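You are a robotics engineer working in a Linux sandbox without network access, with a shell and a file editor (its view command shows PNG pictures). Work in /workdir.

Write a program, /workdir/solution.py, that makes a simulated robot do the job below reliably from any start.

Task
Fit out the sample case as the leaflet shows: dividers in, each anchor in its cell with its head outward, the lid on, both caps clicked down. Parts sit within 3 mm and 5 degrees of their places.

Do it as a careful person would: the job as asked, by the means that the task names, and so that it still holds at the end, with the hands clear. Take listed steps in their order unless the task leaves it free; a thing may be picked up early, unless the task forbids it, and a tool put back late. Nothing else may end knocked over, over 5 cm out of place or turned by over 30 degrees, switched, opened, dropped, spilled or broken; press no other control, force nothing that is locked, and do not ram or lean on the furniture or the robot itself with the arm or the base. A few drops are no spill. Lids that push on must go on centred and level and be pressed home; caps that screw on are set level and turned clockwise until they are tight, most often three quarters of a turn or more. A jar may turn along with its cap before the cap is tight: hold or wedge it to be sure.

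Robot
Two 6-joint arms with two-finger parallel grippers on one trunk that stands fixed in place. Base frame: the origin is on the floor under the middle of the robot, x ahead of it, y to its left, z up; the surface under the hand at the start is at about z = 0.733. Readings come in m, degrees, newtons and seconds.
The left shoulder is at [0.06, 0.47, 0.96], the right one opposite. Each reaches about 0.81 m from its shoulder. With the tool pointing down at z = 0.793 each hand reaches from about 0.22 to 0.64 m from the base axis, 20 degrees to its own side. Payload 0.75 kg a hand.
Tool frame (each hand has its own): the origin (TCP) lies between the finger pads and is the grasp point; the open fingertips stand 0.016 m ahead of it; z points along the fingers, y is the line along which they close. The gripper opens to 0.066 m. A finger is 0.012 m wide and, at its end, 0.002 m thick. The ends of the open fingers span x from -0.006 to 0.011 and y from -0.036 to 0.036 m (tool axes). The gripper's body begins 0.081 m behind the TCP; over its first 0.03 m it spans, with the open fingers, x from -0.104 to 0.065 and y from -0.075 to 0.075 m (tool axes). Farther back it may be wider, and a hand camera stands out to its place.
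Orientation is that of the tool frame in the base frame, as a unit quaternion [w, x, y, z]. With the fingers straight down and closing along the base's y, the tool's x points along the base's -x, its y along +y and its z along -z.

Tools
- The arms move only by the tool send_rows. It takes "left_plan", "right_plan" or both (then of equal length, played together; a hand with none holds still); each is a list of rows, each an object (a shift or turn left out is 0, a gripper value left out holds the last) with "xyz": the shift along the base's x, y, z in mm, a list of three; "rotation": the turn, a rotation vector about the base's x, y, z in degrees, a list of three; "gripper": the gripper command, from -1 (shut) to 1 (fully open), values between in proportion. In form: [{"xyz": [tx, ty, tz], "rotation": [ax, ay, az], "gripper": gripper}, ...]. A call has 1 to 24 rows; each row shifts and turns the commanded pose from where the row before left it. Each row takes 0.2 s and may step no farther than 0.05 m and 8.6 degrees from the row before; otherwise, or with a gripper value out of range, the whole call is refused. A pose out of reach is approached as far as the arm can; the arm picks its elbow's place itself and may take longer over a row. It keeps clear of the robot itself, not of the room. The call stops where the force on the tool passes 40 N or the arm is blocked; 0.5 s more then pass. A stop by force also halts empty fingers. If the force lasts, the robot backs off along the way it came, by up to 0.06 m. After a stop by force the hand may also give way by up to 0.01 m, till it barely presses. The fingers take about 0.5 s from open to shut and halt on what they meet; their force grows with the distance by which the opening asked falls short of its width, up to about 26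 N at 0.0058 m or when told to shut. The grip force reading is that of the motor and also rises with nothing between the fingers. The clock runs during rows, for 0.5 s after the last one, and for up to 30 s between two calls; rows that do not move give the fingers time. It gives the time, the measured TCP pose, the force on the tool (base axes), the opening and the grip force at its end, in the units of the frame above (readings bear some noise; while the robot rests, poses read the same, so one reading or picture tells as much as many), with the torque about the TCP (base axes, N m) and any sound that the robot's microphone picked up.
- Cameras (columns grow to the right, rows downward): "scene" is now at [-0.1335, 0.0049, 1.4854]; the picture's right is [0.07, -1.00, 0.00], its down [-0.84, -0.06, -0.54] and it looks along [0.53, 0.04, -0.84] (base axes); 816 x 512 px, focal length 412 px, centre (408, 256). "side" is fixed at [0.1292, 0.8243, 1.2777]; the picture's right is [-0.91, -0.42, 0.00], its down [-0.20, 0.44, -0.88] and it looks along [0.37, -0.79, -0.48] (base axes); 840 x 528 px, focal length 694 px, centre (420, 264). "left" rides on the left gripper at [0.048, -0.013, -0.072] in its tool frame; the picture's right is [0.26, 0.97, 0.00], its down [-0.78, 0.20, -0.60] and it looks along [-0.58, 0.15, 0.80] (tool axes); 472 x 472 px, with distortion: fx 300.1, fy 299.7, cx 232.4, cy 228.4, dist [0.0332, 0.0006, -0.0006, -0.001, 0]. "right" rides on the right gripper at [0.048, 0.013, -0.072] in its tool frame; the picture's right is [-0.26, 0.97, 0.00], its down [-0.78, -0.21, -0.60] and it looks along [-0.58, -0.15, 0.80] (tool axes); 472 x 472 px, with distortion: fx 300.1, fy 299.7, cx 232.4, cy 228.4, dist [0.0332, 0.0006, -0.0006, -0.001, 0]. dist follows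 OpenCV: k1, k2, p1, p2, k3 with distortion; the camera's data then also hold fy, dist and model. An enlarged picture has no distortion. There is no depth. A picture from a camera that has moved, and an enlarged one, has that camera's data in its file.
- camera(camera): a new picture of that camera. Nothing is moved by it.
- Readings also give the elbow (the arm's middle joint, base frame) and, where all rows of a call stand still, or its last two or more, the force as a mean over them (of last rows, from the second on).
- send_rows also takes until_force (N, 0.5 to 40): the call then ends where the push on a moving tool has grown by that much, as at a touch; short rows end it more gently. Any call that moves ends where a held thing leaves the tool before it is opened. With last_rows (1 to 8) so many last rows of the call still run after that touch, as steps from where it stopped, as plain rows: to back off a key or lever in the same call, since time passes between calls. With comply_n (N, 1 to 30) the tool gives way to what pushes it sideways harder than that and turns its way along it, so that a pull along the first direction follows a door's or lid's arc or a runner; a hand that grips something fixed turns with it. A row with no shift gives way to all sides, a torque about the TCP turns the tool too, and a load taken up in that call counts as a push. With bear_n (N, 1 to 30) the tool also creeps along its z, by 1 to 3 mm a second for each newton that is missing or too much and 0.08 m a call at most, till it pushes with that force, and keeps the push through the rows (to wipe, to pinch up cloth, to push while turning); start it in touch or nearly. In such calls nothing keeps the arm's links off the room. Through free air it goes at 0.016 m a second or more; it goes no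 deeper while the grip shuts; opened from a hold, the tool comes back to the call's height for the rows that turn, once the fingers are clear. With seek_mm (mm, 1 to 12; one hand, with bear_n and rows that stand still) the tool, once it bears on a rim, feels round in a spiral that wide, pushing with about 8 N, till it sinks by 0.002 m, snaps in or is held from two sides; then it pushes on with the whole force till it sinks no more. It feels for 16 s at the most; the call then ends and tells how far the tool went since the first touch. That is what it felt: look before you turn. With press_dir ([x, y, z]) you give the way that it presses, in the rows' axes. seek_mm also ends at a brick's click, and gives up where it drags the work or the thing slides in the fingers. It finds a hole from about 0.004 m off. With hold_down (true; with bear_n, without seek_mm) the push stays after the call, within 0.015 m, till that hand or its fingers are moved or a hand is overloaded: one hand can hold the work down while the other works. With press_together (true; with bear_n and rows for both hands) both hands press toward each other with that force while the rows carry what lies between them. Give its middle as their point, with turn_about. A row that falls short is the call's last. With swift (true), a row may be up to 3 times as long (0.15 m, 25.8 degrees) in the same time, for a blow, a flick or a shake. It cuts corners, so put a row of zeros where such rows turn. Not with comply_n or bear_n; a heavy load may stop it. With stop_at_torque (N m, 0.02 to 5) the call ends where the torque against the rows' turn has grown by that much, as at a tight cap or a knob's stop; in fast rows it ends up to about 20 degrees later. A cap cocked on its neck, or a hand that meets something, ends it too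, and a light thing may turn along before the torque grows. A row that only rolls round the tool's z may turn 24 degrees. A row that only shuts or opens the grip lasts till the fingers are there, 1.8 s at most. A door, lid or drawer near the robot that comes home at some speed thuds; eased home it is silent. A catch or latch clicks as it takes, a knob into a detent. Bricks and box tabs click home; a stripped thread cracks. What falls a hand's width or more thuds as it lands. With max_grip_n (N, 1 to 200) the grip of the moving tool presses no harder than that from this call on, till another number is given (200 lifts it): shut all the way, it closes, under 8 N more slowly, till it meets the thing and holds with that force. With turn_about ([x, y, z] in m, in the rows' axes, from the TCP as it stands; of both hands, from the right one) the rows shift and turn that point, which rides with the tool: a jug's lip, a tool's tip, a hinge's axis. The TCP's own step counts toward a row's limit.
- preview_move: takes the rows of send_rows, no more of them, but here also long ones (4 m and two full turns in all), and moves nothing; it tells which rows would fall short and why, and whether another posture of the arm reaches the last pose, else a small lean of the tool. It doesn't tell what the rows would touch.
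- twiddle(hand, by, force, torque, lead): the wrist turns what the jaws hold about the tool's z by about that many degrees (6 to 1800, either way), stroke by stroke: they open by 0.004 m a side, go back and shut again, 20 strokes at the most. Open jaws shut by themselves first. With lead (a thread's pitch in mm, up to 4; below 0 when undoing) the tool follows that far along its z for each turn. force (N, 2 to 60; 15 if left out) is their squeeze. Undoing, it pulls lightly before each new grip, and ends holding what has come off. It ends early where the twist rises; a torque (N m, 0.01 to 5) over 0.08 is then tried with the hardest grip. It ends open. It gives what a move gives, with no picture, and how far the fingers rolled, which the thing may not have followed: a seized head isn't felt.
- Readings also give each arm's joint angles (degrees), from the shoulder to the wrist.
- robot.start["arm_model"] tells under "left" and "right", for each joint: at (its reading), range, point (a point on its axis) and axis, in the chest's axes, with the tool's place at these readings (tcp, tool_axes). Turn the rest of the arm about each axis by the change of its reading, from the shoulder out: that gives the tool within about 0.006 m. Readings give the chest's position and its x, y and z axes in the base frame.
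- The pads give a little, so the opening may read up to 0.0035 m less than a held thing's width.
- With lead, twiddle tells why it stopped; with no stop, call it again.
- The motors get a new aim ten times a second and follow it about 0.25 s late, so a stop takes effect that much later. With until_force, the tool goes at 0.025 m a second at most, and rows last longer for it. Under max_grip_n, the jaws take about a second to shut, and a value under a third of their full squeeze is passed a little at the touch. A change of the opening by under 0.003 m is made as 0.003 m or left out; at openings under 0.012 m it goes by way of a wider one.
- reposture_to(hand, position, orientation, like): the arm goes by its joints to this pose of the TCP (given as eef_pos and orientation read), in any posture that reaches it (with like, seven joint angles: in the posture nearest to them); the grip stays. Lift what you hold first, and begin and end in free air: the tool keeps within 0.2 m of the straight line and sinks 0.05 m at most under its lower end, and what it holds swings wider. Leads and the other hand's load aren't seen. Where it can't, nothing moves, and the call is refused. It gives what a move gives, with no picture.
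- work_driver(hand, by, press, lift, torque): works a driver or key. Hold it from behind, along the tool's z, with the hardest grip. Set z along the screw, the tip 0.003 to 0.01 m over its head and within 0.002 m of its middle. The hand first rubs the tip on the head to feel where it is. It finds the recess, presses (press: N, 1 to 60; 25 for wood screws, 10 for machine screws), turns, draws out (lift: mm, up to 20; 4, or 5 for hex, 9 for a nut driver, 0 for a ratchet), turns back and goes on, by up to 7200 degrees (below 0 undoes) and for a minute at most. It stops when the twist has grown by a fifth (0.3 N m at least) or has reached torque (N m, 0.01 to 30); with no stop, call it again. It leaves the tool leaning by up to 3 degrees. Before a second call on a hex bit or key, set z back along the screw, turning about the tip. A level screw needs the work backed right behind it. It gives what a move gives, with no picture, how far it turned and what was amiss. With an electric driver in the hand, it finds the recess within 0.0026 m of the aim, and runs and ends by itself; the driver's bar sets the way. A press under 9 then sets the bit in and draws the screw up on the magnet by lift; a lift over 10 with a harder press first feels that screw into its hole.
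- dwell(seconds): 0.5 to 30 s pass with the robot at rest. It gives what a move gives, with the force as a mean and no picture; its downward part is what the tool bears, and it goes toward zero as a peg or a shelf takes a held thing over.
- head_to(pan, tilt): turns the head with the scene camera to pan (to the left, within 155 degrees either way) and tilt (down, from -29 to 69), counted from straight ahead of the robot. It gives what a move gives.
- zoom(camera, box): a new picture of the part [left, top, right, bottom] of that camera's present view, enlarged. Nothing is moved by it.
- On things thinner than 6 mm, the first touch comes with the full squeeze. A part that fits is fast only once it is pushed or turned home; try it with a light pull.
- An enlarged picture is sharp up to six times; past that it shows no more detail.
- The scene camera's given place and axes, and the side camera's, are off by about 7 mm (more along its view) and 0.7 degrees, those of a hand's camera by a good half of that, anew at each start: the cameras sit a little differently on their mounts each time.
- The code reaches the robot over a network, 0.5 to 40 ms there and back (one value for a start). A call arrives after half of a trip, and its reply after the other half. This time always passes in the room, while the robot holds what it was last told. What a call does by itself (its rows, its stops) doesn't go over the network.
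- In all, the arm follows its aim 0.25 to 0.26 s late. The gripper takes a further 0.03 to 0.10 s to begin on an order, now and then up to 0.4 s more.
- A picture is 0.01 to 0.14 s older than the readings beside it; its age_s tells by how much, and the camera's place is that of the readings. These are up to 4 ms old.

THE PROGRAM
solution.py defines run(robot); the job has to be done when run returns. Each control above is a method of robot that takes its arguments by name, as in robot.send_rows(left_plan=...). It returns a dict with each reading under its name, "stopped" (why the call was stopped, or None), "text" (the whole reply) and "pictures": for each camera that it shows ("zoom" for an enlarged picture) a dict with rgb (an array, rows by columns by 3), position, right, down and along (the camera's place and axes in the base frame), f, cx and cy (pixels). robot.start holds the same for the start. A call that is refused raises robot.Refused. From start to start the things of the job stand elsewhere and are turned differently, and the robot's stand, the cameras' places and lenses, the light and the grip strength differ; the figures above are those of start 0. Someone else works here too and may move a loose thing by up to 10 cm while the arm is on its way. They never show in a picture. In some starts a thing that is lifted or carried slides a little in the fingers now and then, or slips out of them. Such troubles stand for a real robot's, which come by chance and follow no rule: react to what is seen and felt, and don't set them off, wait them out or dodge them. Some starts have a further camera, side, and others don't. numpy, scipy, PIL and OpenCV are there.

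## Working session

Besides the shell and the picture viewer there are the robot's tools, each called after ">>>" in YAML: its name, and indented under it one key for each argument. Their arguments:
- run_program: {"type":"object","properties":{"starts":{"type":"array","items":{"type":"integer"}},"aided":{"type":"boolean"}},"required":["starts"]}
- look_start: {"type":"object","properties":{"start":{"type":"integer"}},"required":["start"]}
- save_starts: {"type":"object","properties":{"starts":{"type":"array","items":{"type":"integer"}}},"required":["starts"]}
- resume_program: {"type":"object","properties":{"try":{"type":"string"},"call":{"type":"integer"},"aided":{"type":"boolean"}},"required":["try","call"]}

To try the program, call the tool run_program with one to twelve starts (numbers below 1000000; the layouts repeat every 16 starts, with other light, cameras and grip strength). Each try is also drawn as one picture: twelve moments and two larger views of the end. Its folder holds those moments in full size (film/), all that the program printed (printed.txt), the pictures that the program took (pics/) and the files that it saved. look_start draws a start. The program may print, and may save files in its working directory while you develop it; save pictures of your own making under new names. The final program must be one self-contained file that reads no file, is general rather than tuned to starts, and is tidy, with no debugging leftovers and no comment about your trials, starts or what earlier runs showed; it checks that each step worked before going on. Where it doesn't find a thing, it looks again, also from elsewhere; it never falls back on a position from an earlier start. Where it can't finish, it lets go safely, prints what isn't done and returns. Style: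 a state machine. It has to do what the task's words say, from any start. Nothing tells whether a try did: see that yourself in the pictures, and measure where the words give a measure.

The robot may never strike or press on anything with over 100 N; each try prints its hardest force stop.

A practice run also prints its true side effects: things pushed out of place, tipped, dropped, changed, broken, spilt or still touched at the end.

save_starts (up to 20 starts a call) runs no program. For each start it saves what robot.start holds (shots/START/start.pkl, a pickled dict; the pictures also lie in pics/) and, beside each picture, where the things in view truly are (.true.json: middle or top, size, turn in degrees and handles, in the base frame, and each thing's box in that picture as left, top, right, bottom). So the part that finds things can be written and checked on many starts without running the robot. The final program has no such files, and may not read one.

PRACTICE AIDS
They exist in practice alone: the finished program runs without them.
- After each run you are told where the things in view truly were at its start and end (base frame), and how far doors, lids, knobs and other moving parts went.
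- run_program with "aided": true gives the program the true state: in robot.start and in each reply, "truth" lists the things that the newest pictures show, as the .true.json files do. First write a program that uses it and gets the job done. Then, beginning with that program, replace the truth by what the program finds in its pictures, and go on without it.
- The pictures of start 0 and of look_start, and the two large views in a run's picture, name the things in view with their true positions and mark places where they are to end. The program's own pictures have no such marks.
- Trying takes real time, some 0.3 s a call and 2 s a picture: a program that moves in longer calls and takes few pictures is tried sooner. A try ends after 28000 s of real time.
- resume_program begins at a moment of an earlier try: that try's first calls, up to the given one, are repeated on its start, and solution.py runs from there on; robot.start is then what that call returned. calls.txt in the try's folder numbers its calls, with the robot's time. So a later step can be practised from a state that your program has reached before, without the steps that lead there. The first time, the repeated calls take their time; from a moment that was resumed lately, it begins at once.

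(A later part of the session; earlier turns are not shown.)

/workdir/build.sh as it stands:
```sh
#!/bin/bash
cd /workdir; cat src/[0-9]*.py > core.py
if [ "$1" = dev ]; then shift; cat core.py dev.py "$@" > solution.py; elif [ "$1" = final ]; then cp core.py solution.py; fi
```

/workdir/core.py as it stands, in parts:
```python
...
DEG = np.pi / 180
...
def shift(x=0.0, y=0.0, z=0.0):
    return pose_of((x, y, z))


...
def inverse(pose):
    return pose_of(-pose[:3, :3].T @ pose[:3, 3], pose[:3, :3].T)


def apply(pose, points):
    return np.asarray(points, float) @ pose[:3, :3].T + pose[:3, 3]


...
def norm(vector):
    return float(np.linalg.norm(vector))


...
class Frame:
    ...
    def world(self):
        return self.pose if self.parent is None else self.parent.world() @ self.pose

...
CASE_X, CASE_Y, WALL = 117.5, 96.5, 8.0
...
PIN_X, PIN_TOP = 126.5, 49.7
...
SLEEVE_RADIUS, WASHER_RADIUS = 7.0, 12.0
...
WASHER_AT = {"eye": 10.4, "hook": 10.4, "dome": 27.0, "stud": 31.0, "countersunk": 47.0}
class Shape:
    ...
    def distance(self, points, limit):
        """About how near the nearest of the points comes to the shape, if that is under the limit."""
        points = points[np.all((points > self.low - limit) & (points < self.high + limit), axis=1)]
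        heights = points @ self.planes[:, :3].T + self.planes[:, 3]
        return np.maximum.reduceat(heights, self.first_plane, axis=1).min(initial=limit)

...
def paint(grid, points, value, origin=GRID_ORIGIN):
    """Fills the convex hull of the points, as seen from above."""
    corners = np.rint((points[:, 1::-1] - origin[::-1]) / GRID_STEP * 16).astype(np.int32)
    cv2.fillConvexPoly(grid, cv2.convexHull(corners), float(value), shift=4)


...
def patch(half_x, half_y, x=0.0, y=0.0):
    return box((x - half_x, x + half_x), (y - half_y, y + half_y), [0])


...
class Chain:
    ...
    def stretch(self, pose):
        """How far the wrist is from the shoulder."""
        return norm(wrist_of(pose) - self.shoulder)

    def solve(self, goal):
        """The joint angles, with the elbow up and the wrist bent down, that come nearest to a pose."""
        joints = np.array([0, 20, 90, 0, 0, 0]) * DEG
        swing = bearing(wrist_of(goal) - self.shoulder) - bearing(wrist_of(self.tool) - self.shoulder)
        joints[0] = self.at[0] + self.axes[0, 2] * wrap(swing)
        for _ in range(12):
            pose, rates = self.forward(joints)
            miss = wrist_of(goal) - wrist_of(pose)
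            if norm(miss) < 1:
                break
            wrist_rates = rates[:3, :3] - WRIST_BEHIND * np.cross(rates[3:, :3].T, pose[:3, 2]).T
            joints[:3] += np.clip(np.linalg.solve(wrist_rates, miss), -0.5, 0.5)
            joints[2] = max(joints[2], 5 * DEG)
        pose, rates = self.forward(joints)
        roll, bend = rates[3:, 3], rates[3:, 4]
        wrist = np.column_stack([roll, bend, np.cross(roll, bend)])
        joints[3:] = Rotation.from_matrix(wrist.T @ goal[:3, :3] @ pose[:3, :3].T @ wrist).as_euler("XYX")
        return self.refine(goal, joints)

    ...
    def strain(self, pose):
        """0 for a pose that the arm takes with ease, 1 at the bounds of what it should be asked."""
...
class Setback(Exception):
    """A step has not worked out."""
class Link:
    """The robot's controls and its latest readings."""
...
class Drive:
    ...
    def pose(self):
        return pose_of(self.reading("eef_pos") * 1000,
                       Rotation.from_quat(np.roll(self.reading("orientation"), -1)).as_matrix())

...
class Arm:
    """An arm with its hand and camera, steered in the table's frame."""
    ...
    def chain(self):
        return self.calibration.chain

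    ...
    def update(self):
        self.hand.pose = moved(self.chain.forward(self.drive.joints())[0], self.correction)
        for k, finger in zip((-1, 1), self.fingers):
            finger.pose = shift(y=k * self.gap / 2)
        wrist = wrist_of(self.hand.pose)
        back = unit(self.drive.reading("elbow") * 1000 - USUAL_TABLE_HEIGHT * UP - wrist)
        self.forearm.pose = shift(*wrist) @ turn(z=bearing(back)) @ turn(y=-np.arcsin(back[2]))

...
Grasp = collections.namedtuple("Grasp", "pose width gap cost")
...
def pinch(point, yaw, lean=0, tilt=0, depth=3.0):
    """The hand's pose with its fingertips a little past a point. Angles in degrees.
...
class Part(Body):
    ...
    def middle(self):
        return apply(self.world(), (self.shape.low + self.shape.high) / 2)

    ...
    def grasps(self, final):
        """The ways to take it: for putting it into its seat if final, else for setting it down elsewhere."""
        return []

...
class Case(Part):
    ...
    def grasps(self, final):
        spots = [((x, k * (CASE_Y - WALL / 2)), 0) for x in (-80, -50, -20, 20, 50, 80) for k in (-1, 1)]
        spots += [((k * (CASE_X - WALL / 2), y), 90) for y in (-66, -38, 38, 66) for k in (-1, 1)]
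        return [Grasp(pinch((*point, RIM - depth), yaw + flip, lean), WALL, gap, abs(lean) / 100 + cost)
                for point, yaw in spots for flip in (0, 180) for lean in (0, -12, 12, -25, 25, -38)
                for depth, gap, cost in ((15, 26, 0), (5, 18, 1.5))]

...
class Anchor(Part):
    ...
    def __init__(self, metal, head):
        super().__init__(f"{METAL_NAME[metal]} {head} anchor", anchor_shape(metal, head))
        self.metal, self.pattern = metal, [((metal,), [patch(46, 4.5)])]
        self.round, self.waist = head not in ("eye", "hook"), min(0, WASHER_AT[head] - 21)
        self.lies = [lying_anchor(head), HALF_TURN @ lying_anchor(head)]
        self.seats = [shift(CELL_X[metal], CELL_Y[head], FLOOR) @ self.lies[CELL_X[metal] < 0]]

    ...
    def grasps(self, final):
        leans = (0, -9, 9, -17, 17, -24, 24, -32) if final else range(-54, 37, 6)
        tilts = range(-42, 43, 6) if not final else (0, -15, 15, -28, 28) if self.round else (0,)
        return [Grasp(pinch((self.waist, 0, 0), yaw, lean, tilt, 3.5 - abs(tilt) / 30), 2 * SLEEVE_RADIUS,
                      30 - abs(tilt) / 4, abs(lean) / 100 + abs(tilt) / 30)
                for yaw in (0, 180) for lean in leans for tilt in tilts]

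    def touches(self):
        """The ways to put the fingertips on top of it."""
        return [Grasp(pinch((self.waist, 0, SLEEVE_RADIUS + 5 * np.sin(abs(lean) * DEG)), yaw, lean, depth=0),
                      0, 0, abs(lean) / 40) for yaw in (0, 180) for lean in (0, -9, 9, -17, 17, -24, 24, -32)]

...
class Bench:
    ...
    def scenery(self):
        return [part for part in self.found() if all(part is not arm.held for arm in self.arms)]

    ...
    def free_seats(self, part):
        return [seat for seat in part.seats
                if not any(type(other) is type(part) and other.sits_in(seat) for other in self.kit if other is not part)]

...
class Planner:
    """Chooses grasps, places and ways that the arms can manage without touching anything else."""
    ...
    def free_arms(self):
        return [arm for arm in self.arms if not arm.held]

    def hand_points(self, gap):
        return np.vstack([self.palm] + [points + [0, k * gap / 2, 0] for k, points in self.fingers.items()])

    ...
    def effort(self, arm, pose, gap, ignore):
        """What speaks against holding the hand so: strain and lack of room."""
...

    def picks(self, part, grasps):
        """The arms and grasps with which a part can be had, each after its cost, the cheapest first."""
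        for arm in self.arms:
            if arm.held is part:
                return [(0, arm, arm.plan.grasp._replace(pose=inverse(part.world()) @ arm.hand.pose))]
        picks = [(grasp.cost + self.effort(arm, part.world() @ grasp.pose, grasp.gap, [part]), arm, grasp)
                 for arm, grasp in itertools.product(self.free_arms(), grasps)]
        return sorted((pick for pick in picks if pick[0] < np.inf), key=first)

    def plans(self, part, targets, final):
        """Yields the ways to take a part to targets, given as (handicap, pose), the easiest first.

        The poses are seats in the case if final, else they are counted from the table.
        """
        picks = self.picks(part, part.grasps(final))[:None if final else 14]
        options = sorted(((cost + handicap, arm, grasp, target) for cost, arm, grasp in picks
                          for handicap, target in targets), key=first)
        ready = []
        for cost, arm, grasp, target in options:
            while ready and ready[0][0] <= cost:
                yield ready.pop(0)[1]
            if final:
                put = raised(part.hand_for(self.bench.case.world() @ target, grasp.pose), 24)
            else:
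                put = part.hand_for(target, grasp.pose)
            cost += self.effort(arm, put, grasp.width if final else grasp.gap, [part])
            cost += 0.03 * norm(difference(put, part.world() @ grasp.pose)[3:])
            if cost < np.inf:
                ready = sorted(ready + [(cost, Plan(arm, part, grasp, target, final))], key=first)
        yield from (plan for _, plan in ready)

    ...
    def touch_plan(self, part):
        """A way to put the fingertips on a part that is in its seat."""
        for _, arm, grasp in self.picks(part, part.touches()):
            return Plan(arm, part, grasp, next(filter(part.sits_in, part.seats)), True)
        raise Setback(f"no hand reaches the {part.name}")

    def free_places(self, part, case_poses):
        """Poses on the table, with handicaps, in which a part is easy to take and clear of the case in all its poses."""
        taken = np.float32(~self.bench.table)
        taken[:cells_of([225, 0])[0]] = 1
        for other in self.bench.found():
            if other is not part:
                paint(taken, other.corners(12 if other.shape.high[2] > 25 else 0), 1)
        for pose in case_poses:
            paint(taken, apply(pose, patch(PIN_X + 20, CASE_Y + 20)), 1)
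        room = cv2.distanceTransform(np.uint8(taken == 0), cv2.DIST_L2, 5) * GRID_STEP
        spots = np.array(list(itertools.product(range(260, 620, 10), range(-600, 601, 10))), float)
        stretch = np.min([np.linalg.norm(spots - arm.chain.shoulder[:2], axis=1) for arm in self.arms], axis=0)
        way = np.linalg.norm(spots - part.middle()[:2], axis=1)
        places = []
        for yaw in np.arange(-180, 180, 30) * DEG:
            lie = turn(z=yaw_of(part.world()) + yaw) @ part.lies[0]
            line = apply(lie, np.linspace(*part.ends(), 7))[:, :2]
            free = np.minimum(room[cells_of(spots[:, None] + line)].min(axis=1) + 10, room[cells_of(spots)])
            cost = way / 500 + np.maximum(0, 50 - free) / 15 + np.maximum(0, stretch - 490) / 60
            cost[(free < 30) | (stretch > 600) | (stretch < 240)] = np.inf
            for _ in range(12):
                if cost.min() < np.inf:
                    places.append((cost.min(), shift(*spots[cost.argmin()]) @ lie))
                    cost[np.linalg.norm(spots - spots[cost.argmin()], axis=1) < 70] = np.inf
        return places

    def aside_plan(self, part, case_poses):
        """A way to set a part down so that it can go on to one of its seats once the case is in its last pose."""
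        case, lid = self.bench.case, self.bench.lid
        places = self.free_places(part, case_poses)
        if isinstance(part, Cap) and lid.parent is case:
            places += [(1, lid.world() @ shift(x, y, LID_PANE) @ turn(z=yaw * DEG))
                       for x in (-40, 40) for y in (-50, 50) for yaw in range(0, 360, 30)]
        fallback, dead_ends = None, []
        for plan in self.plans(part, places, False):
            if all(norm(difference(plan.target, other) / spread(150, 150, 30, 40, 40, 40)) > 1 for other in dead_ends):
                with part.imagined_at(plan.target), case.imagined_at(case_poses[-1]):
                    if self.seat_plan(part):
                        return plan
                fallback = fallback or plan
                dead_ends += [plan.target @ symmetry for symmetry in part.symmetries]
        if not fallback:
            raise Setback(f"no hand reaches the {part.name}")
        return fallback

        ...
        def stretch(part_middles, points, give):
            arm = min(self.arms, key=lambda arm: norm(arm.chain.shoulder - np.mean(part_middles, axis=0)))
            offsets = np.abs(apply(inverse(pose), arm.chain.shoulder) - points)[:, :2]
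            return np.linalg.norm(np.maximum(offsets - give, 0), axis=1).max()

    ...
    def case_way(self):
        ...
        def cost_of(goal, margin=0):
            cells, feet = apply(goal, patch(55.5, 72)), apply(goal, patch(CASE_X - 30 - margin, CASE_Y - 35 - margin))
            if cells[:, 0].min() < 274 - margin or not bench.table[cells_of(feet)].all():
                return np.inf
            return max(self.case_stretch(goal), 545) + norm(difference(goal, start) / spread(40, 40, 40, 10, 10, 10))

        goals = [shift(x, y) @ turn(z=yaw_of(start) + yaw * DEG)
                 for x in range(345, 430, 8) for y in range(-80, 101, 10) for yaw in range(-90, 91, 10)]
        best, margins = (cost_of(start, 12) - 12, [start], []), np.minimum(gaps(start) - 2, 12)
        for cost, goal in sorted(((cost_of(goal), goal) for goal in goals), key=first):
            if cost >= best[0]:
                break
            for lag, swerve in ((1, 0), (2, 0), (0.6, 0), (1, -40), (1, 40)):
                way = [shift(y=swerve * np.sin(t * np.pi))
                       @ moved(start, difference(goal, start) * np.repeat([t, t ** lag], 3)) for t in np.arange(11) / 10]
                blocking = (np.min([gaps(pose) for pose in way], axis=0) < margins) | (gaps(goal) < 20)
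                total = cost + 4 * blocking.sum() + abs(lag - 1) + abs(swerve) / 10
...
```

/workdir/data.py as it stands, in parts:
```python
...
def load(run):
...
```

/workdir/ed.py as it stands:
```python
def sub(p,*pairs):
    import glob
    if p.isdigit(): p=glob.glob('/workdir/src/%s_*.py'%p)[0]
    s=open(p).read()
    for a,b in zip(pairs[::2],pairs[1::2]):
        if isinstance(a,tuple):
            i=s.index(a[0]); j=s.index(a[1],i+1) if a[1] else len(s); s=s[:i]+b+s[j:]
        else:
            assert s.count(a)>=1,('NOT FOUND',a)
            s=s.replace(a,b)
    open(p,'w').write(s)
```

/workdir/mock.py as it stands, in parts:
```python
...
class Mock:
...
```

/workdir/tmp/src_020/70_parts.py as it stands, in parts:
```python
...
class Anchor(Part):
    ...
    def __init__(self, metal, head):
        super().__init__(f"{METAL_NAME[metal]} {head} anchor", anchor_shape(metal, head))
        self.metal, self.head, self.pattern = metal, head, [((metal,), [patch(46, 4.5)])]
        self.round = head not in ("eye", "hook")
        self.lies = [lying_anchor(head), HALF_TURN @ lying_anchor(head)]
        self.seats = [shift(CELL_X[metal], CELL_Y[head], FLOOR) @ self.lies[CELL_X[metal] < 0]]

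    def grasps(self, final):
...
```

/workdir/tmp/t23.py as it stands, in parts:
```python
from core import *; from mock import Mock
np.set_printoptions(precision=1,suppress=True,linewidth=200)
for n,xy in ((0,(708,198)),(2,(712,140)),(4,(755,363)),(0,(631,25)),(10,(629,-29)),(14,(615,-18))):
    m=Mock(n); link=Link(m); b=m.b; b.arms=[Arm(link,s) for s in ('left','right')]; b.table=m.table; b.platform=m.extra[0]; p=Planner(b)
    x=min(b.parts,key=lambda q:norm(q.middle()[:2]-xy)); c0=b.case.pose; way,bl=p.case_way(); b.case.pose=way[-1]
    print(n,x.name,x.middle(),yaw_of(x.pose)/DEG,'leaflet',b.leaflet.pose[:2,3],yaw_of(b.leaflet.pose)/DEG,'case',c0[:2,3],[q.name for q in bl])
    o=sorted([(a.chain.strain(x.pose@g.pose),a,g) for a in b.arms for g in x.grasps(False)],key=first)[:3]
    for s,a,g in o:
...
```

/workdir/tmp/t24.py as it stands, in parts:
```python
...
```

```bash
cd /workdir && ./py - <<'E'
from ed import sub
sub('50',('        if self.stretch(pose) > 600:','\n\nclass Calibration'),'''        if self.stretch(pose) > 601:
            return 1 + (self.stretch(pose) - 590) / 30
        joints = self.solve(pose)
        room = np.minimum(joints - self.limits[:, 0], self.limits[:, 1] - joints) / DEG
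        return max(0.0, (self.stretch(pose) - 520) / 70, 1 + (JOINT_MARGINS - room).max() / 12,
                   (abs(joints[3]) / DEG - 65) / 20, (28 - joints[4] / DEG) / 14)
''','WRIST_BEHIND = 200.0','JOINT_MARGINS = np.array([10, 3, 10, 10, 10, 10])  # degrees to keep from the ends of their ranges\nWRIST_BEHIND = 200.0')
E
./build.sh; cat >> tmp/t24.py <<'E'
print(a.chain.limits/DEG)
E
./py tmp/t24.py | tail -6; ./py tmp/t23.py | grep picks | cut -c1-200 | sed 's/np.float64//g';  tail -3 tmp/mock9.txt; pgrep -f mock.py
```

```text
[[-175.  175.]
 [-104.   70.]
 [   2.  178.]
 [-175.  175.]
 [-105.  126.]
 [-175.  175.]]
   picks [((1.4), 'l', [-41.0, 12.0]), ((1.4), 'l', [-47.0, 12.0]), ((1.5), 'l', [-48.0, 6.0]), ((1.5), 'l', [-34.0, 18.0]), ((1.5), 'l', [-42.0, 6.0]
   picks []
   picks [((2.0), 'l', [-13.0, -42.0]), ((2.1), 'l', [9.0, 42.0]), ((2.1), 'l', [14.0, 36.0]), ((2.1), 'l', [19.0, 36.0]), ((2.1), 'l', [-19.0, -36.0]
   picks [((2.0), 'l', [-50.0, 0.0]), ((2.1), 'l', [-50.0, 0.0])]
   picks [((2.0), 'r', [-45.0, 0.0]), ((2.0), 'r', [-55.0, 0.0]), ((2.1), 'r', [-50.0, 0.0]), ((2.1), 'r', [-55.0, 0.0]), ((2.2), 'r', [-50.0, 0.0])]
   picks [((1.8), 'r', [-45.0, 0.0]), ((1.8), 'r', [-50.0, 0.0]), ((1.9), 'r', [-45.0, 0.0]), ((2.1), 'r', [-50.0, 0.0]), ((2.1), 'r', [-55.0, 0.0]), 
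 350  330 look r long divider 4 1.00 1.00 1.00 1.00 1.00 1.00 dh [-0. -0.  0. -0.  0. -0.] grip [ 0.  -0.2  0.   0.   0.  -0. ]
 351  332   go [408.   3.  59.] miss [ 0.  0.  0.  0. -0.  0.]
 354  332 look r long divider 4 1.00 1.00 1.00 1.00 1.00 1.00 dh [ 0. -0. -0.  0.  0.  0.]4991
4993
```

```bash
cd /workdir && cat > tmp/t25.py <<'E'
from core import *; from mock import Mock
np.set_printoptions(precision=1,suppress=True,linewidth=200)
m=Mock(2); link=Link(m); b=m.b; b.arms=[Arm(link,s) for s in ('left','right')]; b.table=m.table; b.platform=m.extra[0]; p=Planner(b); x=b.anchors[4]; a=b.arms[0]; b.case.found=False
print(m.z0,a.chain.shoulder)
for s,g in sorted([(a.chain.strain(x.pose@g.pose),g) for g in x.grasps(False)],key=first)[:8]:
    H=x.pose@g.pose; pts=apply(H,p.hand_points(g.gap)); print('   %.2f'%s,np.arcsin(H[2,:2])/DEG,int(a.chain.stretch(H)),a.chain.solve(H)/DEG,[(q.name,round(d)) for q in b.scenery() if q is not x and (d:=q.shape.distance(apply(inverse(q.world()),pts),8))<8],pts[:len(p.palm),2].min().round(),pts[:,2].min().round())
E
./py tmp/t25.py; ./py - <<'E'
import json,glob,numpy as np
o=[]
for d in sorted(glob.glob('/workdir/shots/*'),key=lambda d:int(d.split('/')[-1])):
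    T={}
    for f in glob.glob(d+'/**/*.true.json',recursive=True):
        j=json.load(open(f)); j=j if isinstance(j,list) else j.get('things') or list(j.values())[0]
        T.update({t['name']:t for t in j})
    A=[(np.hypot(t['centre'][0]-.06,t['centre'][1]-.47),n,t['centre']) for n,t in T.items() if 'anchor' in n]
    m=max(A); o.append((d.split('/')[-1],int(m[0]*1000)))
print(o)
E
```

```text
737.0 [ 60.  470.  227.2]
   1.33 [ 10.4 -41.9] 586 [25.1 70.9 39.8 10.4 26.  90.9] [('silver hook anchor', 3), ('silver stud anchor', 2)] 10.0 -1.0
   1.33 [-10.4  41.9] 587 [ 26.1  70.9  39.4   8.5  26.3 -86.5] [('silver hook anchor', 3), ('silver stud anchor', 1)] 12.0 -1.0
   1.34 [-14.7  41.9] 586 [  24.    71.1   40.    25.5   26.7 -103.4] [('silver hook anchor', 5), ('silver stud anchor', 1)] 9.0 -1.0
   1.36 [  5.9 -41.9] 588 [ 27.2  71.4  38.1  -5.9  28.1 107.1] [('silver hook anchor', 4), ('silver stud anchor', -1)] 13.0 -0.0
   1.37 [-16.3  35.9] 601 [ 23.6  77.   25.3  19.3  40.4 -94.2] [('silver stud anchor', 5)] 20.0 -1.0
   1.38 [ 16.3 -35.9] 601 [22.6 77.5 24.7 20.3 40.7 84.3] [('silver stud anchor', 6)] 17.0 -1.0
   1.38 [ 14.7 -41.9] 587 [22.9 71.6 39.4 27.  27.1 74.5] [('silver hook anchor', 5), ('silver stud anchor', 3)] 6.0 -1.0
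   1.39 [ 11.5 -35.9] 601 [24.7 77.1 24.5  9.  40.8 94.5] [('silver stud anchor', 5)] 21.0 -1.0
[('0', 696), ('1', 633), ('2', 724), ('3', 639), ('4', 687), ('5', 578), ('6', 523), ('7', 639), ('8', 565), ('9', 604), ('10', 666), ('11', 681), ('12', 539), ('13', 657), ('14', 655), ('15', 590)]
```

>>> save_starts:
  starts: [18,34,50,66,82,98]

```text
shots/18: start.pkl, pics/000_scene.true.json, pics/000_right.true.json, pics/000_left.true.json, pics/000_side.true.json
shots/34: start.pkl, pics/000_scene.true.json, pics/000_right.true.json, pics/000_left.true.json, pics/000_side.true.json
shots/50: start.pkl, pics/000_scene.true.json, pics/000_right.true.json, pics/000_left.true.json, pics/000_side.true.json
shots/66: start.pkl, pics/000_scene.true.json, pics/000_right.true.json, pics/000_left.true.json, pics/000_side.true.json
shots/82: start.pkl, pics/000_scene.true.json, pics/000_right.true.json, pics/000_left.true.json, pics/000_side.true.json
shots/98: start.pkl, pics/000_scene.true.json, pics/000_right.true.json, pics/000_left.true.json, pics/000_side.true.json
```

```bash
cd /workdir && ./py - <<'E'
import json,glob,numpy as np
for n in (2,18,34,50,66,82,98):
    T={}
    for f in glob.glob(f'/workdir/shots/{n}/**/*.true.json',recursive=True):
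        j=json.load(open(f)); j=j if isinstance(j,list) else j.get('things') or list(j.values())[0]
        T.update({t['name']:t for t in j})
    print(n,[(T[k]['centre'],T[k]['yaw']) for k in ('gold countersunk anchor','wooden sample case','red cross divider') if k in T])
E
grep -vE '  go |look |  gap|sink' tmp/mock9.txt | tail -5
```

```text
2 [([0.71, 0.149, 0.746], 82.0), ([0.572, -0.122, 0.762], 11.0), ([0.324, -0.388, 0.76], -104.0)]
18 [([0.71, 0.149, 0.739], 82.0), ([0.572, -0.121, 0.754], 11.0), ([0.324, -0.388, 0.753], -104.0)]
34 [([0.71, 0.149, 0.746], 82.0), ([0.572, -0.121, 0.762], 11.0), ([0.324, -0.388, 0.76], -104.0)]
50 [([0.71, 0.149, 0.741], 82.0), ([0.572, -0.121, 0.756], 11.0), ([0.324, -0.388, 0.755], -104.0)]
66 [([0.71, 0.149, 0.739], 82.0), ([0.572, -0.122, 0.754], 11.0), ([0.324, -0.388, 0.753], -104.0)]
82 [([0.71, 0.149, 0.746], 82.0), ([0.572, -0.121, 0.761], 11.0), ([0.324, -0.388, 0.76], -104.0)]
98 [([0.71, 0.149, 0.732], 82.0), ([0.572, -0.121, 0.748], 11.0), ([0.324, -0.388, 0.746], -104.0)]
 453  431 SEAT gold stud anchor left [0. 0.]
 476  456 X release 1 [0.  0.1 8. ] gap 13.5 15.1 20 hand [0. 0. 0. 0. 0. 0.]
 480  458 SEATED gold stud anchor [-0.   0.1 -0.  -0.   0.1 -0. ] true [0.  0.1 0. ]
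 480  458 SEAT gold countersunk anchor left [-9.  0.]
 503  479 X release 2 [ 0.  -0.  11.1] gap 13.0 16.2 20 hand [ 0.  0.  0.  0.  0. -0.]
```

```bash
cd /workdir
./py - <<'E'
from ed import sub
sub('50','[10, 3, 10,','[10, 2, 10,')
sub('70',('        leans = (0, -9, 9, -17, 17, -24, 24, -32) if final else range(-54','    def touches'),'''        if final:
            ways = [0], (0, -9, 9, -17, 17, -24, 24, -32), (0, -15, 15, -28, 28) if self.round else [0]
        else:
            ways = (0, -20, self.shank), range(-54, 37, 6), range(-45, 46, 5)
        return [Grasp(pinch((self.waist + x, 0, 0), yaw, lean, tilt, 3.5 - abs(tilt) / 30), 2 * SLEEVE_RADIUS,
                      30 - abs(tilt) / 4, abs(lean) / 100 + abs(tilt) / 30 + abs(x) / 60)
                for yaw, x, lean, tilt in itertools.product((0, 180), *ways)]

''','''        self.round, self.waist = head not in ("eye", "hook"), min(0, WASHER_AT[head] - 21)
''','''        self.round = head not in ("eye", "hook")
        self.waist = min(0, WASHER_AT[head] - 21)  # where it is best taken
        self.shank = WASHER_AT[head] - 16 - self.waist  # how much nearer to the head it can be taken
''')
sub('85',('    def picks(self','    def plans('),'''    def picks(self, part, grasps, count=100, ignore=()):
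        """The cheapest ways to get at a part, each as its cost, the arm and the grasp."""
        for arm in self.arms:
            if arm.held is part:
                return [(0, arm, arm.plan.grasp._replace(pose=inverse(part.world()) @ arm.hand.pose))]
        picks = []
        for grasp, arm in itertools.product(sorted(grasps, key=lambda grasp: grasp.cost), self.free_arms()):
            if len(picks) == count and grasp.cost > picks[-1][0]:
                break
            cost = grasp.cost + self.effort(arm, part.world() @ grasp.pose, grasp.gap, [part, *ignore])
            if cost < np.inf:
                picks = sorted(picks + [(cost, arm, grasp)], key=first)[:count]
        return picks

''','self.picks(part, part.grasps(final))[:None if final else 14]','self.picks(part, part.grasps(final), 100 if final else 16)',
('    def free_places','        taken = np.float32'),'''    def free_places(self, part, keep_clear):
        """Poses on the table, with handicaps, in which a part is easy to take and off the patches to keep clear."""
''',
'''        for pose in case_poses:
            paint(taken, apply(pose, patch(PIN_X + 20, CASE_Y + 20)), 1)
''','''        for points in keep_clear:
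            paint(taken, points, 1)
''','range(260, 620, 10)','range(260, 720, 10)','(stretch > 600)','(stretch > 700)',
'''            for _ in range(12):
                if cost.min() < np.inf:
                    places.append((cost.min(), shift(*spots[cost.argmin()]) @ lie))
                    cost[np.linalg.norm(spots - spots[cost.argmin()], axis=1) < 70] = np.inf
''','''            while cost.min() < np.inf:
                places.append((cost.min(), shift(*spots[cost.argmin()]) @ lie))
                cost[np.linalg.norm(spots - spots[cost.argmin()], axis=1) < 55] = np.inf
''','(free < 30) |','(free < 30) | (way < 25) |',
('    def aside_plan','        if isinstance(part, Cap) and lid'),'''    def aside_plan(self, part, case_poses, keep_clear=()):
        """A way to set a part down so that it can go on to one of its seats once the case is in its last pose.

        Failing that, it is a way to bring the part nearer, or to remove a neighbour that keeps the hands from it.
        """
        case, lid = self.bench.case, self.bench.lid
        if not self.picks(part, part.grasps(False), 1):
            neighbour, hand = self.hindrance(part, len(keep_clear))
            return self.aside_plan(neighbour, case_poses, [*keep_clear, hand])
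        places = self.free_places(part, [*keep_clear, *(apply(pose, patch(PIN_X + 20, CASE_Y + 20)) for pose in case_poses)])
''',
'''            raise Setback(f"no hand reaches the {part.name}")
        return fallback
''','''            raise Setback(f"there is no place for the {part.name}")
        return fallback

    def hindrance(self, part, depth):
        """The small part that lies most in the way of taking a part, and the points of the hand that would take it."""
        others = [other for other in self.bench.scenery()
                  if isinstance(other, (Anchor, Cap)) and other.parent is None and other is not part]
        picks = self.picks(part, part.grasps(False), 1, others)
        if not picks or depth > 2:
            raise Setback(f"no hand reaches the {part.name}")
        _, _, grasp = picks[0]
        hand = apply(part.world() @ grasp.pose, self.hand_points(grasp.gap))
        return min(others, key=lambda other: other.shape.distance(apply(inverse(other.world()), hand), 20)), hand
''','cost_of(start, 12) - 12','cost_of(start, 12) - 8')
E
./build.sh; sed -i 's/Pool(1)/Pool(2)/' tmp/t19.py; timeout 570 ./py tmp/t19.py "range(16)"; grep -vE '  go |look |  gap|sink' tmp/mock9.txt | tail -3
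```

```text
0 case [491 -75] -92 -> [353  20] -82 str 571 + + + + + right [84 92] -38/0 11; 7s
    gold dome:26/-14(11,8) aside[second ca [631  25] -50/0 1.0>[480 220]] 14s
1 case [556  63] -90 -> [353  30] -90 str 572 + + + left [ 12 -92] 12/0 11; 6s
    cross div:0/0(0,8) 10s
2 case [ 574 -131] 11 -> [377  30] 91 str 586 + + + + right [-114   43] 0/0 11; 7s
    aside[gold coun [712 140] 5/-44 0.9>[540 380]] gold coun:11/0(1,10) aside[silver ho [606 124] 16/-19 0.4>[400 290]] silver st:17/-27(7,0) 14s
3 case [526 -31] -90 -> [353  40] -90 str 571 + + + left [-47 -92] -12/0 11; 7s
    12s
4 case [560 -30] 99 -> [385  30] 89 str 593 + + + + left [77 92] -12/0 11; 7s
    aside[gold dome [755 363] 10/39 0.6>[550 490]] gold coun:-34/0(5,4) silver ho:-13/0(10,0) silver st:17/-27(6,0) lid:35/0(5,0) aside[second ca [ 370 -270] 0/0 0.0>[335  -9]] 30s
5 case [500   8] -89 -> [353  30] -89 str 571 + + + + left [-17 -92] -12/0 11; 9s
    cross div:0/0(0,8) 14s
6 case [486  87] -74 -> [353  30] -84 str 571 + + left [-21  92] -25/0 11; 8s
    aside[gold eye  [244 415] 4/-14 0.0>[330 560]] 15s
7 case [550   0] 84 -> [353  20] 94 str 574 + + + + right [-21  92] -25/0 11; 8s
    13s
8 case [511  41] -102 -> [353  20] -82 str 571 + + right [ 58 -92] 12/0 11; 7s
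    12s
9 case [465  15] -87 -> [353  30] -87 str 568 + + + right [-10 -92] 25/0 11; 6s
    first cap:-24/0(8,0) 10s
10 case [486   1] -97 -> [353  30] -87 str 569 + + right [ 17 -92] -12/0 11; 5s
    aside[first cap [629 -29] -45/0 1.0>[ 470 -210]] aside[second ca [ 410 -190] 0/0 0.0>[305 -12]] 36s
11 case [544 -30] -90 -> [377  40] -90 str 586 + + + + right [-40 -92] 25/0 11; 5s
    cross div:0/0(0,8) gold dome:3/-27(8,0) silver ho:21/0(8,1) silver st:-3/-27(8,4) 9s
12 case [455 -34] -92 -> [353  20] -82 str 572 + + + + + right [81 92] -25/0 11; 10s
    15s
13 case [597  30] -79 -> [377  40] -89 str 586 + + + left [-30 -92] 25/0 11; 6s
    cross div:0/0(0,8) 11s
14 case [444  20] -93 -> [353  20] -83 str 572 + + right [ 28 -92] 12/0 11; 6s
    aside[first cap [615 -18] -44/0 0.9>[ 450 -180]] second ca:-24/0(0,10) 11s
15 case [488  74] 4 -> [361  50] 34 str 588 right [-114  -74] 12/0 11; 1s
    cross div:0/0(0,9) gold coun:2/0(0,9) silver co:2/0(0,10) 5s
 645  610 SEATED silver countersunk anchor [-0.1  0.   0.  -0.1  0.  -0. ] true [-0.1  0.   0. ]
 649  616 INSPECT x [-0.   0.   0.1 -0.1  0.1  0.1  0.  -0.  -0.  -0. ] y [ 0.   0.   0.   0.1 -0.  -0.1  0.1  0.2  0.   0. ] not seated ['lid', 'first cap', 'second cap']
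 649  616    TRUE x [-0.   0.   0.   0.   0.1  0.1 -0.  -0.1  0.  -0.1] y [ 0.   0.   0.   0.1 -0.  -0.1  0.1  0.2  0.   0. ]
```

```bash
cd /workdir && ./py - <<'E'
from ed import sub
sub('85',('    def seat_plan','    def touch_plan'),'''    def seats_for(self, part, case_pose):
        """The free seats for a part. Of two loose caps, each gets the pin on its side."""
        seats = self.bench.free_seats(part)
        if isinstance(part, Cap) and all(cap.found for cap in self.bench.caps):
            side = part.middle()[1] - np.mean([cap.middle()[1] for cap in self.bench.caps])
            return [max(seats, key=lambda seat: side * (case_pose @ seat)[1, 3])]
        return seats

    def seat_plan(self, part, seats=None):
        seats = seats or self.seats_for(part, self.bench.case.pose)
        return next(self.plans(part, [(0, seat @ symmetry) for seat in seats for symmetry in part.symmetries], True), None)

''','fallback, dead_ends = None, []','seats, fallback, dead_ends = self.seats_for(part, case_poses[-1]), None, []','if self.seat_plan(part):','if self.seat_plan(part, seats):')
E
./build.sh;  timeout 570 ./py tmp/t19.py "[4,10,9,14,5,12]"; sleep 120; grep -vE '  go |look |  gap|sink' tmp/mock9.txt | tail -22
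```

```text
4 case [560 -30] 99 -> [385  30] 89 str 593 + + + + left [77 92] -12/0 11; 9s
    aside[gold dome [755 363] 10/39 0.6>[550 520]] gold coun:-34/0(5,4) silver ho:-13/0(10,0) silver st:17/-27(6,0) lid:35/0(5,0) 15s
10 case [486   1] -97 -> [353  30] -87 str 569 + + right [ 17 -92] -12/0 11; 17s
    aside[first cap [629 -29] -45/0 1.0>[405  -7]] 26s
9 case [465  15] -87 -> [353  30] -87 str 568 + + + right [-10 -92] 25/0 11; 6s
    first cap:-24/0(8,0) 9s
14 case [444  20] -93 -> [353  20] -83 str 572 + + right [ 28 -92] 12/0 11; 5s
    aside[first cap [615 -18] -44/0 0.9>[ 450 -180]] first cap:-24/0(0,10) 11s
5 case [500   8] -89 -> [353  30] -89 str 571 + + + + left [-17 -92] -12/0 11; 8s
    cross div:0/0(0,8) 12s
12 case [455 -34] -92 -> [353  20] -82 str 572 + + + + + right [81 92] -25/0 11; 7s
    10s
 649  616 INSPECT x [-0.   0.   0.1 -0.1  0.1  0.1  0.  -0.  -0.  -0. ] y [ 0.   0.   0.   0.1 -0.  -0.1  0.1  0.2  0.   0. ] not seated ['lid', 'first cap', 'second cap']
 649  616    TRUE x [-0.   0.   0.   0.   0.1  0.1 -0.  -0.1  0.  -0.1] y [ 0.   0.   0.   0.1 -0.  -0.1  0.1  0.2  0.   0. ]
MOCK hit left gold hook anchor
 667  632 ROLLED gold hook anchor left 7 [0.  3.5] [ 0.  0. -0.] -> [0.1 0. ] [ 0.  0. -0.]
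MOCK hit left gold dome anchor
 686  653 ROLLED gold dome anchor left 0 [ 0.  -3.5] [0. 0. 0.] -> [0. 0.] [0. 0. 0.]
MOCK hit left gold stud anchor
MOCK hit left gold stud anchor
 704  666 ROLLED gold stud anchor left 7 [-0.  -3.4] [0.  0.1 0. ] -> [-0.1  0.1] [0.  0.1 0. ]
MOCK hit left gold countersunk anchor
MOCK hit left gold countersunk anchor
 723  686 ROLLED gold countersunk anchor left 0 [0.  3.5] [ 0.1 -0.   0. ] -> [ 0.1 -0. ] [ 0.1 -0.   0. ]
MOCK hit right silver eye anchor
 743  712 ROLLED silver eye anchor right 7 [0.1 3.3] [ 0.1 -0.1  0. ] -> [ 0.1 -0.1] [ 0.1 -0.1  0. ]
MOCK hit right silver stud anchor
MOCK hit right silver stud anchor
 761  726 ROLLED silver stud anchor right 0 [-0.   3.5] [0. 0. 0.] -> [-0.  0.] [0. 0. 0.]
 766  737 INSPECT x [-0.   0.   0.1 -0.1  0.   0.   0.  -0.1 -0.  -0.1] y [-0.  -0.   0.   0.1 -0.  -0.1  0.1  0.1  0.   0. ] not seated ['lid', 'first cap', 'second cap']
 766  737    TRUE x [-0.   0.   0.   0.   0.1  0.1 -0.  -0.1  0.  -0.1] y [ 0.   0.   0.   0.1 -0.  -0.1  0.1  0.2  0.   0. ]
 766  737 SEAT lid right [18.  0.]
 804  777 SEATED lid [ 0.  0.  0.  0. -0. -0.] true None
 804  777 SEAT first cap right [0. 0.]
```

```bash
cd /workdir && ./build.sh dev tmp/common.py tmp/m3.py && ./py -c "import solution" && cat > ev.sh <<'E'
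#!/bin/bash
# ev.sh RUN [pattern]: event lines of all starts
for d in /workdir/runs/$1*; do echo "== $(basename $d)"; grep -E "${2:-Setback|Giving|Not done|CRASH|Error|RESULT|STOPPED|END}" $d/printed.txt | cut -c1-${3:-190}; done
E
chmod +x ev.sh
```

```text
(no output)
```

>>> run_program:
  starts: [0,2,3,5,7,9]
  aided: true

```text
start 0: the program ran to its end; ended at 2165 s after 1517 calls; force stops 0; side effects: none; picture: runs/022_start0/film.png
truly, at the start (base frame, m): wooden sample case middle [0.49, -0.068, 0.758], turned -92.0 degrees; red cross divider middle [0.301, -0.331, 0.756], turned -108.0 degrees; white long divider middle [0.326, -0.339, 0.756], turned -108.0 degrees; white long divider middle [0.35, -0.347, 0.756], turned -108.0 degrees; white long divider middle [0.375, -0.355, 0.756], turned -108.0 degrees; white long divider middle [0.4, -0.363, 0.756], turned -108.0 degrees; gold countersunk anchor middle [0.51, 0.314, 0.742], turned 81.0 degrees; gold stud anchor middle [0.335, 0.171, 0.743], turned 117.0 degrees; gold dome anchor middle [0.705, 0.206, 0.743], turned -52.0 degrees; gold hook anchor middle [0.431, 0.142, 0.744], turned 107.0 degrees; gold eye anchor middle [0.298, 0.288, 0.744], turned 82.0 degrees; silver countersunk anchor middle [0.401, 0.326, 0.742], turned -91.0 degrees; silver stud anchor middle [0.6, 0.149, 0.743], turned 95.0 degrees; silver dome anchor middle [0.299, 0.05, 0.743], turned -111.0 degrees; silver hook anchor middle [0.503, 0.166, 0.744], turned -87.0 degrees; silver eye anchor middle [0.45, 0.301, 0.744], turned 87.0 degrees
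truly, at the end (base frame, m): wooden sample case middle [0.352, 0.038, 0.758], turned -92.0 degrees; red cross divider middle [0.352, 0.038, 0.753], turned 178.0 degrees; white long divider middle [0.298, 0.039, 0.753], turned -92.0 degrees; white long divider middle [0.334, 0.038, 0.753], turned -92.0 degrees; white long divider middle [0.37, 0.037, 0.753], turned -92.0 degrees; white long divider middle [0.406, 0.036, 0.753], turned -92.0 degrees; gold countersunk anchor middle [0.282, 0.094, 0.749], turned 87.0 degrees; gold stud anchor middle [0.318, 0.093, 0.749], turned 88.0 degrees; gold dome anchor middle [0.355, 0.093, 0.75], turned 2.0 degrees; gold hook anchor middle [0.389, 0.09, 0.75], turned 82.0 degrees; gold eye anchor middle [0.425, 0.091, 0.75], turned 128.0 degrees; silver countersunk anchor middle [0.279, -0.015, 0.749], turned -90.0 degrees; silver stud anchor middle [0.315, -0.016, 0.749], turned -7.0 degrees; silver dome anchor middle [0.35, -0.017, 0.749], turned -118.0 degrees; silver hook anchor middle [0.391, -0.019, 0.75], turned -175.0 degrees; silver eye anchor middle [0.422, -0.02, 0.75], turned -163.0 degrees

start 2: the program ran to its end; ended at 1168 s after 875 calls; force stops 0; side effects: none; picture: runs/022_start2/film.png
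truly, at the start (base frame, m): wooden sample case middle [0.572, -0.122, 0.762], turned 11.0 degrees; red cross divider middle [0.324, -0.388, 0.76], turned -104.0 degrees; white long divider middle [0.349, -0.394, 0.76], turned -104.0 degrees; white long divider middle [0.374, -0.4, 0.76], turned -104.0 degrees; white long divider middle [0.4, -0.407, 0.76], turned -104.0 degrees; white long divider middle [0.425, -0.413, 0.76], turned -104.0 degrees; gold countersunk anchor middle [0.71, 0.149, 0.746], turned 82.0 degrees; gold stud anchor middle [0.467, 0.099, 0.747], turned 77.0 degrees; gold dome anchor middle [0.622, 0.296, 0.747], turned -80.0 degrees; gold hook anchor middle [0.537, 0.13, 0.748], turned 73.0 degrees; gold eye anchor middle [0.38, 0.29, 0.748], turned 79.0 degrees; silver countersunk anchor middle [0.476, 0.295, 0.746], turned -95.0 degrees; silver stud anchor middle [0.651, 0.12, 0.747], turned 91.0 degrees; silver dome anchor middle [0.394, 0.144, 0.747], turned -107.0 degrees; silver hook anchor middle [0.602, 0.132, 0.748], turned -97.0 degrees; silver eye anchor middle [0.53, 0.279, 0.748], turned 68.0 degrees
truly, at the end (base frame, m): wooden sample case middle [0.357, 0.046, 0.762], turned 87.0 degrees; red cross divider middle [0.358, 0.046, 0.757], turned -3.0 degrees; white long divider middle [0.303, 0.048, 0.757], turned -93.0 degrees; white long divider middle [0.34, 0.047, 0.757], turned -93.0 degrees; white long divider middle [0.376, 0.044, 0.757], turned -93.0 degrees; white long divider middle [0.411, 0.043, 0.757], turned -93.0 degrees; gold countersunk anchor middle [0.429, -0.012, 0.753], turned -5.0 degrees; gold stud anchor middle [0.393, -0.011, 0.753], turned -180.0 degrees; gold dome anchor middle [0.358, -0.01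, 0.753], turned -170.0 degrees; gold hook anchor middle [0.324, -0.009, 0.754], turned -178.0 degrees; gold eye anchor middle [0.279, -0.005, 0.754], turned -13.0 degrees; silver countersunk anchor middle [0.427, 0.097, 0.752], turned 2.0 degrees; silver stud anchor middle [0.393, 0.099, 0.753], turned 162.0 degrees; silver dome anchor middle [0.364, 0.1, 0.753], turned 165.0 degrees; silver hook anchor middle [0.322, 0.103, 0.754], turned 17.0 degrees; silver eye anchor middle [0.285, 0.105, 0.754], turned 13.0 degrees

start 3: the program ran to its end; ended at 2203 s after 1550 calls; force stops 1, the hardest at 40 N; side effects: none; picture: runs/022_start3/film.png
truly, at the start (base frame, m): wooden sample case middle [0.529, -0.036, 0.762], turned -91.0 degrees; red cross divider middle [0.327, -0.387, 0.76], turned -67.0 degrees; white long divider middle [0.351, -0.377, 0.76], turned -67.0 degrees; white long divider middle [0.375, -0.366, 0.76], turned -67.0 degrees; white long divider middle [0.399, -0.356, 0.76], turned -67.0 degrees; white long divider middle [0.423, -0.346, 0.76], turned -67.0 degrees; gold countersunk anchor middle [0.501, 0.344, 0.746], turned 91.0 degrees; gold stud anchor middle [0.378, 0.142, 0.747], turned 68.0 degrees; gold dome anchor middle [0.646, 0.213, 0.747], turned -100.0 degrees; gold hook anchor middle [0.442, 0.227, 0.748], turned 95.0 degrees; gold eye anchor middle [0.323, 0.352, 0.748], turned 92.0 degrees; silver countersunk anchor middle [0.374, 0.327, 0.746], turned -79.0 degrees; silver stud anchor middle [0.59, 0.207, 0.747], turned 94.0 degrees; silver dome anchor middle [0.297, 0.166, 0.747], turned -90.0 degrees; silver hook anchor middle [0.529, 0.227, 0.748], turned -76.0 degrees; silver eye anchor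 middle [0.433, 0.346, 0.748], turned 102.0 degrees
truly, at the end (base frame, m): wooden sample case middle [0.36, 0.027, 0.762], turned -93.0 degrees; red cross divider middle [0.359, 0.027, 0.757], turned -3.0 degrees; white long divider middle [0.305, 0.03, 0.757], turned -93.0 degrees; white long divider middle [0.341, 0.028, 0.757], turned -93.0 degrees; white long divider middle [0.377, 0.026, 0.757], turned -93.0 degrees; white long divider middle [0.413, 0.024, 0.757], turned -93.0 degrees; gold countersunk anchor middle [0.289, 0.09, 0.752], turned -9.0 degrees; gold stud anchor middle [0.324, 0.087, 0.753], turned -11.0 degrees; gold dome anchor middle [0.356, 0.082, 0.753], turned -7.0 degrees; gold hook anchor middle [0.392, 0.08, 0.754], turned -4.0 degrees; gold eye anchor middle [0.43, 0.079, 0.754], turned -4.0 degrees; silver countersunk anchor middle [0.283, -0.023, 0.753], turned -14.0 degrees; silver stud anchor middle [0.32, -0.024, 0.753], turned -16.0 degrees; silver dome anchor middle [0.351, -0.027, 0.753], turned -8.0 degrees; silver hook anchor middle [0.397, -0.029, 0.753], turned -175.0 degrees; silver eye anchor middle [0.423, -0.028, 0.754], turned -89.0 degrees

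start 5: the program ran to its end; ended at 1163 s after 891 calls; force stops 0; side effects: none; picture: runs/022_start5/film.png
truly, at the start (base frame, m): wooden sample case middle [0.495, 0.01, 0.753], turned -89.0 degrees; red cross divider middle [0.309, -0.305, 0.752], turned -87.0 degrees; white long divider middle [0.335, -0.304, 0.752], turned -87.0 degrees; white long divider middle [0.361, -0.303, 0.752], turned -87.0 degrees; white long divider middle [0.387, -0.301, 0.752], turned -87.0 degrees; white long divider middle [0.413, -0.3, 0.752], turned -87.0 degrees; gold countersunk anchor middle [0.537, 0.35, 0.738], turned 99.0 degrees; gold stud anchor middle [0.402, 0.216, 0.738], turned 81.0 degrees; gold dome anchor middle [0.587, 0.365, 0.738], turned -90.0 degrees; gold hook anchor middle [0.475, 0.229, 0.739], turned 89.0 degrees; gold eye anchor middle [0.33, 0.405, 0.739], turned 89.0 degrees; silver countersunk anchor middle [0.419, 0.413, 0.738], turned -92.0 degrees; silver stud anchor middle [0.581, 0.219, 0.738], turned 98.0 degrees; silver dome anchor middle [0.347, 0.147, 0.738], turned -87.0 degrees; silver hook anchor middle [0.527, 0.234, 0.739], turned -90.0 degrees; silver eye anchor middle [0.47, 0.364, 0.739], turned 87.0 degrees
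truly, at the end (base frame, m): wooden sample case middle [0.343, 0.037, 0.753], turned -90.0 degrees; red cross divider middle [0.343, 0.037, 0.749], turned 0.0 degrees; white long divider middle [0.289, 0.037, 0.749], turned -90.0 degrees; white long divider middle [0.325, 0.037, 0.749], turned -90.0 degrees; white long divider middle [0.361, 0.037, 0.749], turned -90.0 degrees; white long divider middle [0.398, 0.037, 0.749], turned -90.0 degrees; gold countersunk anchor middle [0.272, 0.092, 0.744], turned 90.0 degrees; gold stud anchor middle [0.308, 0.093, 0.744], turned 90.0 degrees; gold dome anchor middle [0.34, 0.092, 0.745], turned 13.0 degrees; gold hook anchor middle [0.374, 0.091, 0.745], turned 3.0 degrees; gold eye anchor middle [0.418, 0.091, 0.746], turned 165.0 degrees; silver countersunk anchor middle [0.271, -0.019, 0.744], turned -90.0 degrees; silver stud anchor middle [0.304, -0.019, 0.745], turned -8.0 degrees; silver dome anchor middle [0.345, -0.018, 0.745], turned -159.0 degrees; silver hook anchor middle [0.382, -0.019, 0.745], turned -162.0 degrees; silver eye anchor middle [0.419, -0.019, 0.745], turned -168.0 degrees

start 7: the program ran to its end; ended at 855 s after 612 calls; force stops 1, the hardest at 40 N; side effects: sc case is still touched; picture: runs/022_start7/film.png
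truly, at the start (base frame, m): wooden sample case middle [0.551, -0.008, 0.76], turned 84.0 degrees; red cross divider middle [0.251, -0.327, 0.758], turned -100.0 degrees; white long divider middle [0.276, -0.332, 0.758], turned -100.0 degrees; white long divider middle [0.302, -0.337, 0.758], turned -100.0 degrees; white long divider middle [0.327, -0.341, 0.758], turned -100.0 degrees; white long divider middle [0.353, -0.346, 0.758], turned -100.0 degrees; gold countersunk anchor middle [0.556, 0.351, 0.745], turned 73.0 degrees; gold stud anchor middle [0.403, 0.199, 0.745], turned 84.0 degrees; gold dome anchor middle [0.672, 0.346, 0.745], turned -112.0 degrees; gold hook anchor middle [0.458, 0.212, 0.746], turned 86.0 degrees; gold eye anchor middle [0.33, 0.272, 0.746], turned 107.0 degrees; silver countersunk anchor middle [0.434, 0.336, 0.745], turned -113.0 degrees; silver stud anchor middle [0.644, 0.21, 0.745], turned 63.0 degrees; silver dome anchor middle [0.326, 0.153, 0.745], turned -73.0 degrees; silver hook anchor middle [0.568, 0.205, 0.746], turned -86.0 degrees; silver eye anchor middle [0.497, 0.359, 0.746], turned 80.0 degrees
truly, at the end (base frame, m): wooden sample case middle [0.295, 0.493, 0.831], turned -22.0 degrees; red cross divider middle [0.294, 0.491, 0.826], turned -104.0 degrees; white long divider middle [0.306, 0.537, 0.8], turned 158.0 degrees; white long divider middle [0.298, 0.506, 0.818], turned 158.0 degrees; white long divider middle [0.29, 0.476, 0.835], turned 158.0 degrees; white long divider middle [0.283, 0.446, 0.853], turned 158.0 degrees; gold countersunk anchor middle [0.556, 0.351, 0.745], turned 73.0 degrees; gold stud anchor middle [0.453, 0.243, 0.745], turned -6.0 degrees; gold dome anchor middle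 [0.672, 0.346, 0.745], turned -112.0 degrees; gold hook anchor middle [0.256, 0.543, 0.815], turned -140.0 degrees; gold eye anchor middle [0.263, 0.574, 0.797], turned 81.0 degrees; silver countersunk anchor middle [0.434, 0.336, 0.745], turned -113.0 degrees; silver stud anchor middle [0.644, 0.21, 0.745], turned 63.0 degrees; silver dome anchor middle [0.524, 0.488, 0.746], turned 164.0 degrees; silver hook anchor middle [0.568, 0.205, 0.746], turned -86.0 degrees; silver eye anchor middle [0.497, 0.359, 0.746], turned 80.0 degrees

start 9: the program ran to its end; ended at 1185 s after 770 calls; force stops 0; side effects: none; picture: runs/022_start9/film.png
truly, at the start (base frame, m): wooden sample case middle [0.464, 0.019, 0.748], turned -87.0 degrees; red cross divider middle [0.295, -0.313, 0.747], turned -91.0 degrees; white long divider middle [0.321, -0.313, 0.747], turned -91.0 degrees; white long divider middle [0.347, -0.314, 0.747], turned -91.0 degrees; white long divider middle [0.373, -0.314, 0.747], turned -91.0 degrees; white long divider middle [0.399, -0.314, 0.747], turned -91.0 degrees; gold countersunk anchor middle [0.588, 0.348, 0.733], turned 99.0 degrees; gold stud anchor middle [0.342, 0.225, 0.733], turned 96.0 degrees; gold dome anchor middle [0.655, 0.364, 0.733], turned -95.0 degrees; gold hook anchor middle [0.416, 0.243, 0.734], turned 97.0 degrees; gold eye anchor middle [0.339, 0.366, 0.734], turned 91.0 degrees; silver countersunk anchor middle [0.229, 0.305, 0.733], turned -90.0 degrees; silver stud anchor middle [0.6, 0.221, 0.733], turned 114.0 degrees; silver dome anchor middle [0.291, 0.202, 0.733], turned -81.0 degrees; silver hook anchor middle [0.472, 0.228, 0.734], turned -85.0 degrees; silver eye anchor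 middle [0.518, 0.294, 0.734], turned 97.0 degrees
truly, at the end (base frame, m): wooden sample case middle [0.343, 0.22, 0.762], turned -55.0 degrees; red cross divider middle [0.344, 0.22, 0.757], turned -145.0 degrees; white long divider middle [0.299, 0.189, 0.756], turned -55.0 degrees; white long divider middle [0.329, 0.209, 0.757], turned -55.0 degrees; white long divider middle [0.358, 0.23, 0.758], turned -55.0 degrees; white long divider middle [0.387, 0.251, 0.758], turned -55.0 degrees; gold countersunk anchor middle [0.246, 0.222, 0.745], turned 28.0 degrees; gold stud anchor middle [0.275, 0.243, 0.746], turned 28.0 degrees; gold dome anchor middle [0.305, 0.263, 0.747], turned 28.0 degrees; gold hook anchor middle [0.335, 0.285, 0.749], turned 29.0 degrees; gold eye anchor middle [0.365, 0.306, 0.75], turned -146.0 degrees; silver countersunk anchor middle [-0.091, 0.21, 0.053], turned -88.0 degrees; silver stud anchor middle [0.6, 0.221, 0.733], turned 114.0 degrees; silver dome anchor middle [0.427, 0.354, 0.733], turned -51.0 degrees; silver hook anchor middle [0.472, 0.223, 0.738], turned 87.0 degrees; silver eye anchor middle [0.445, 0.199, 0.774], turned -52.0 degrees
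```

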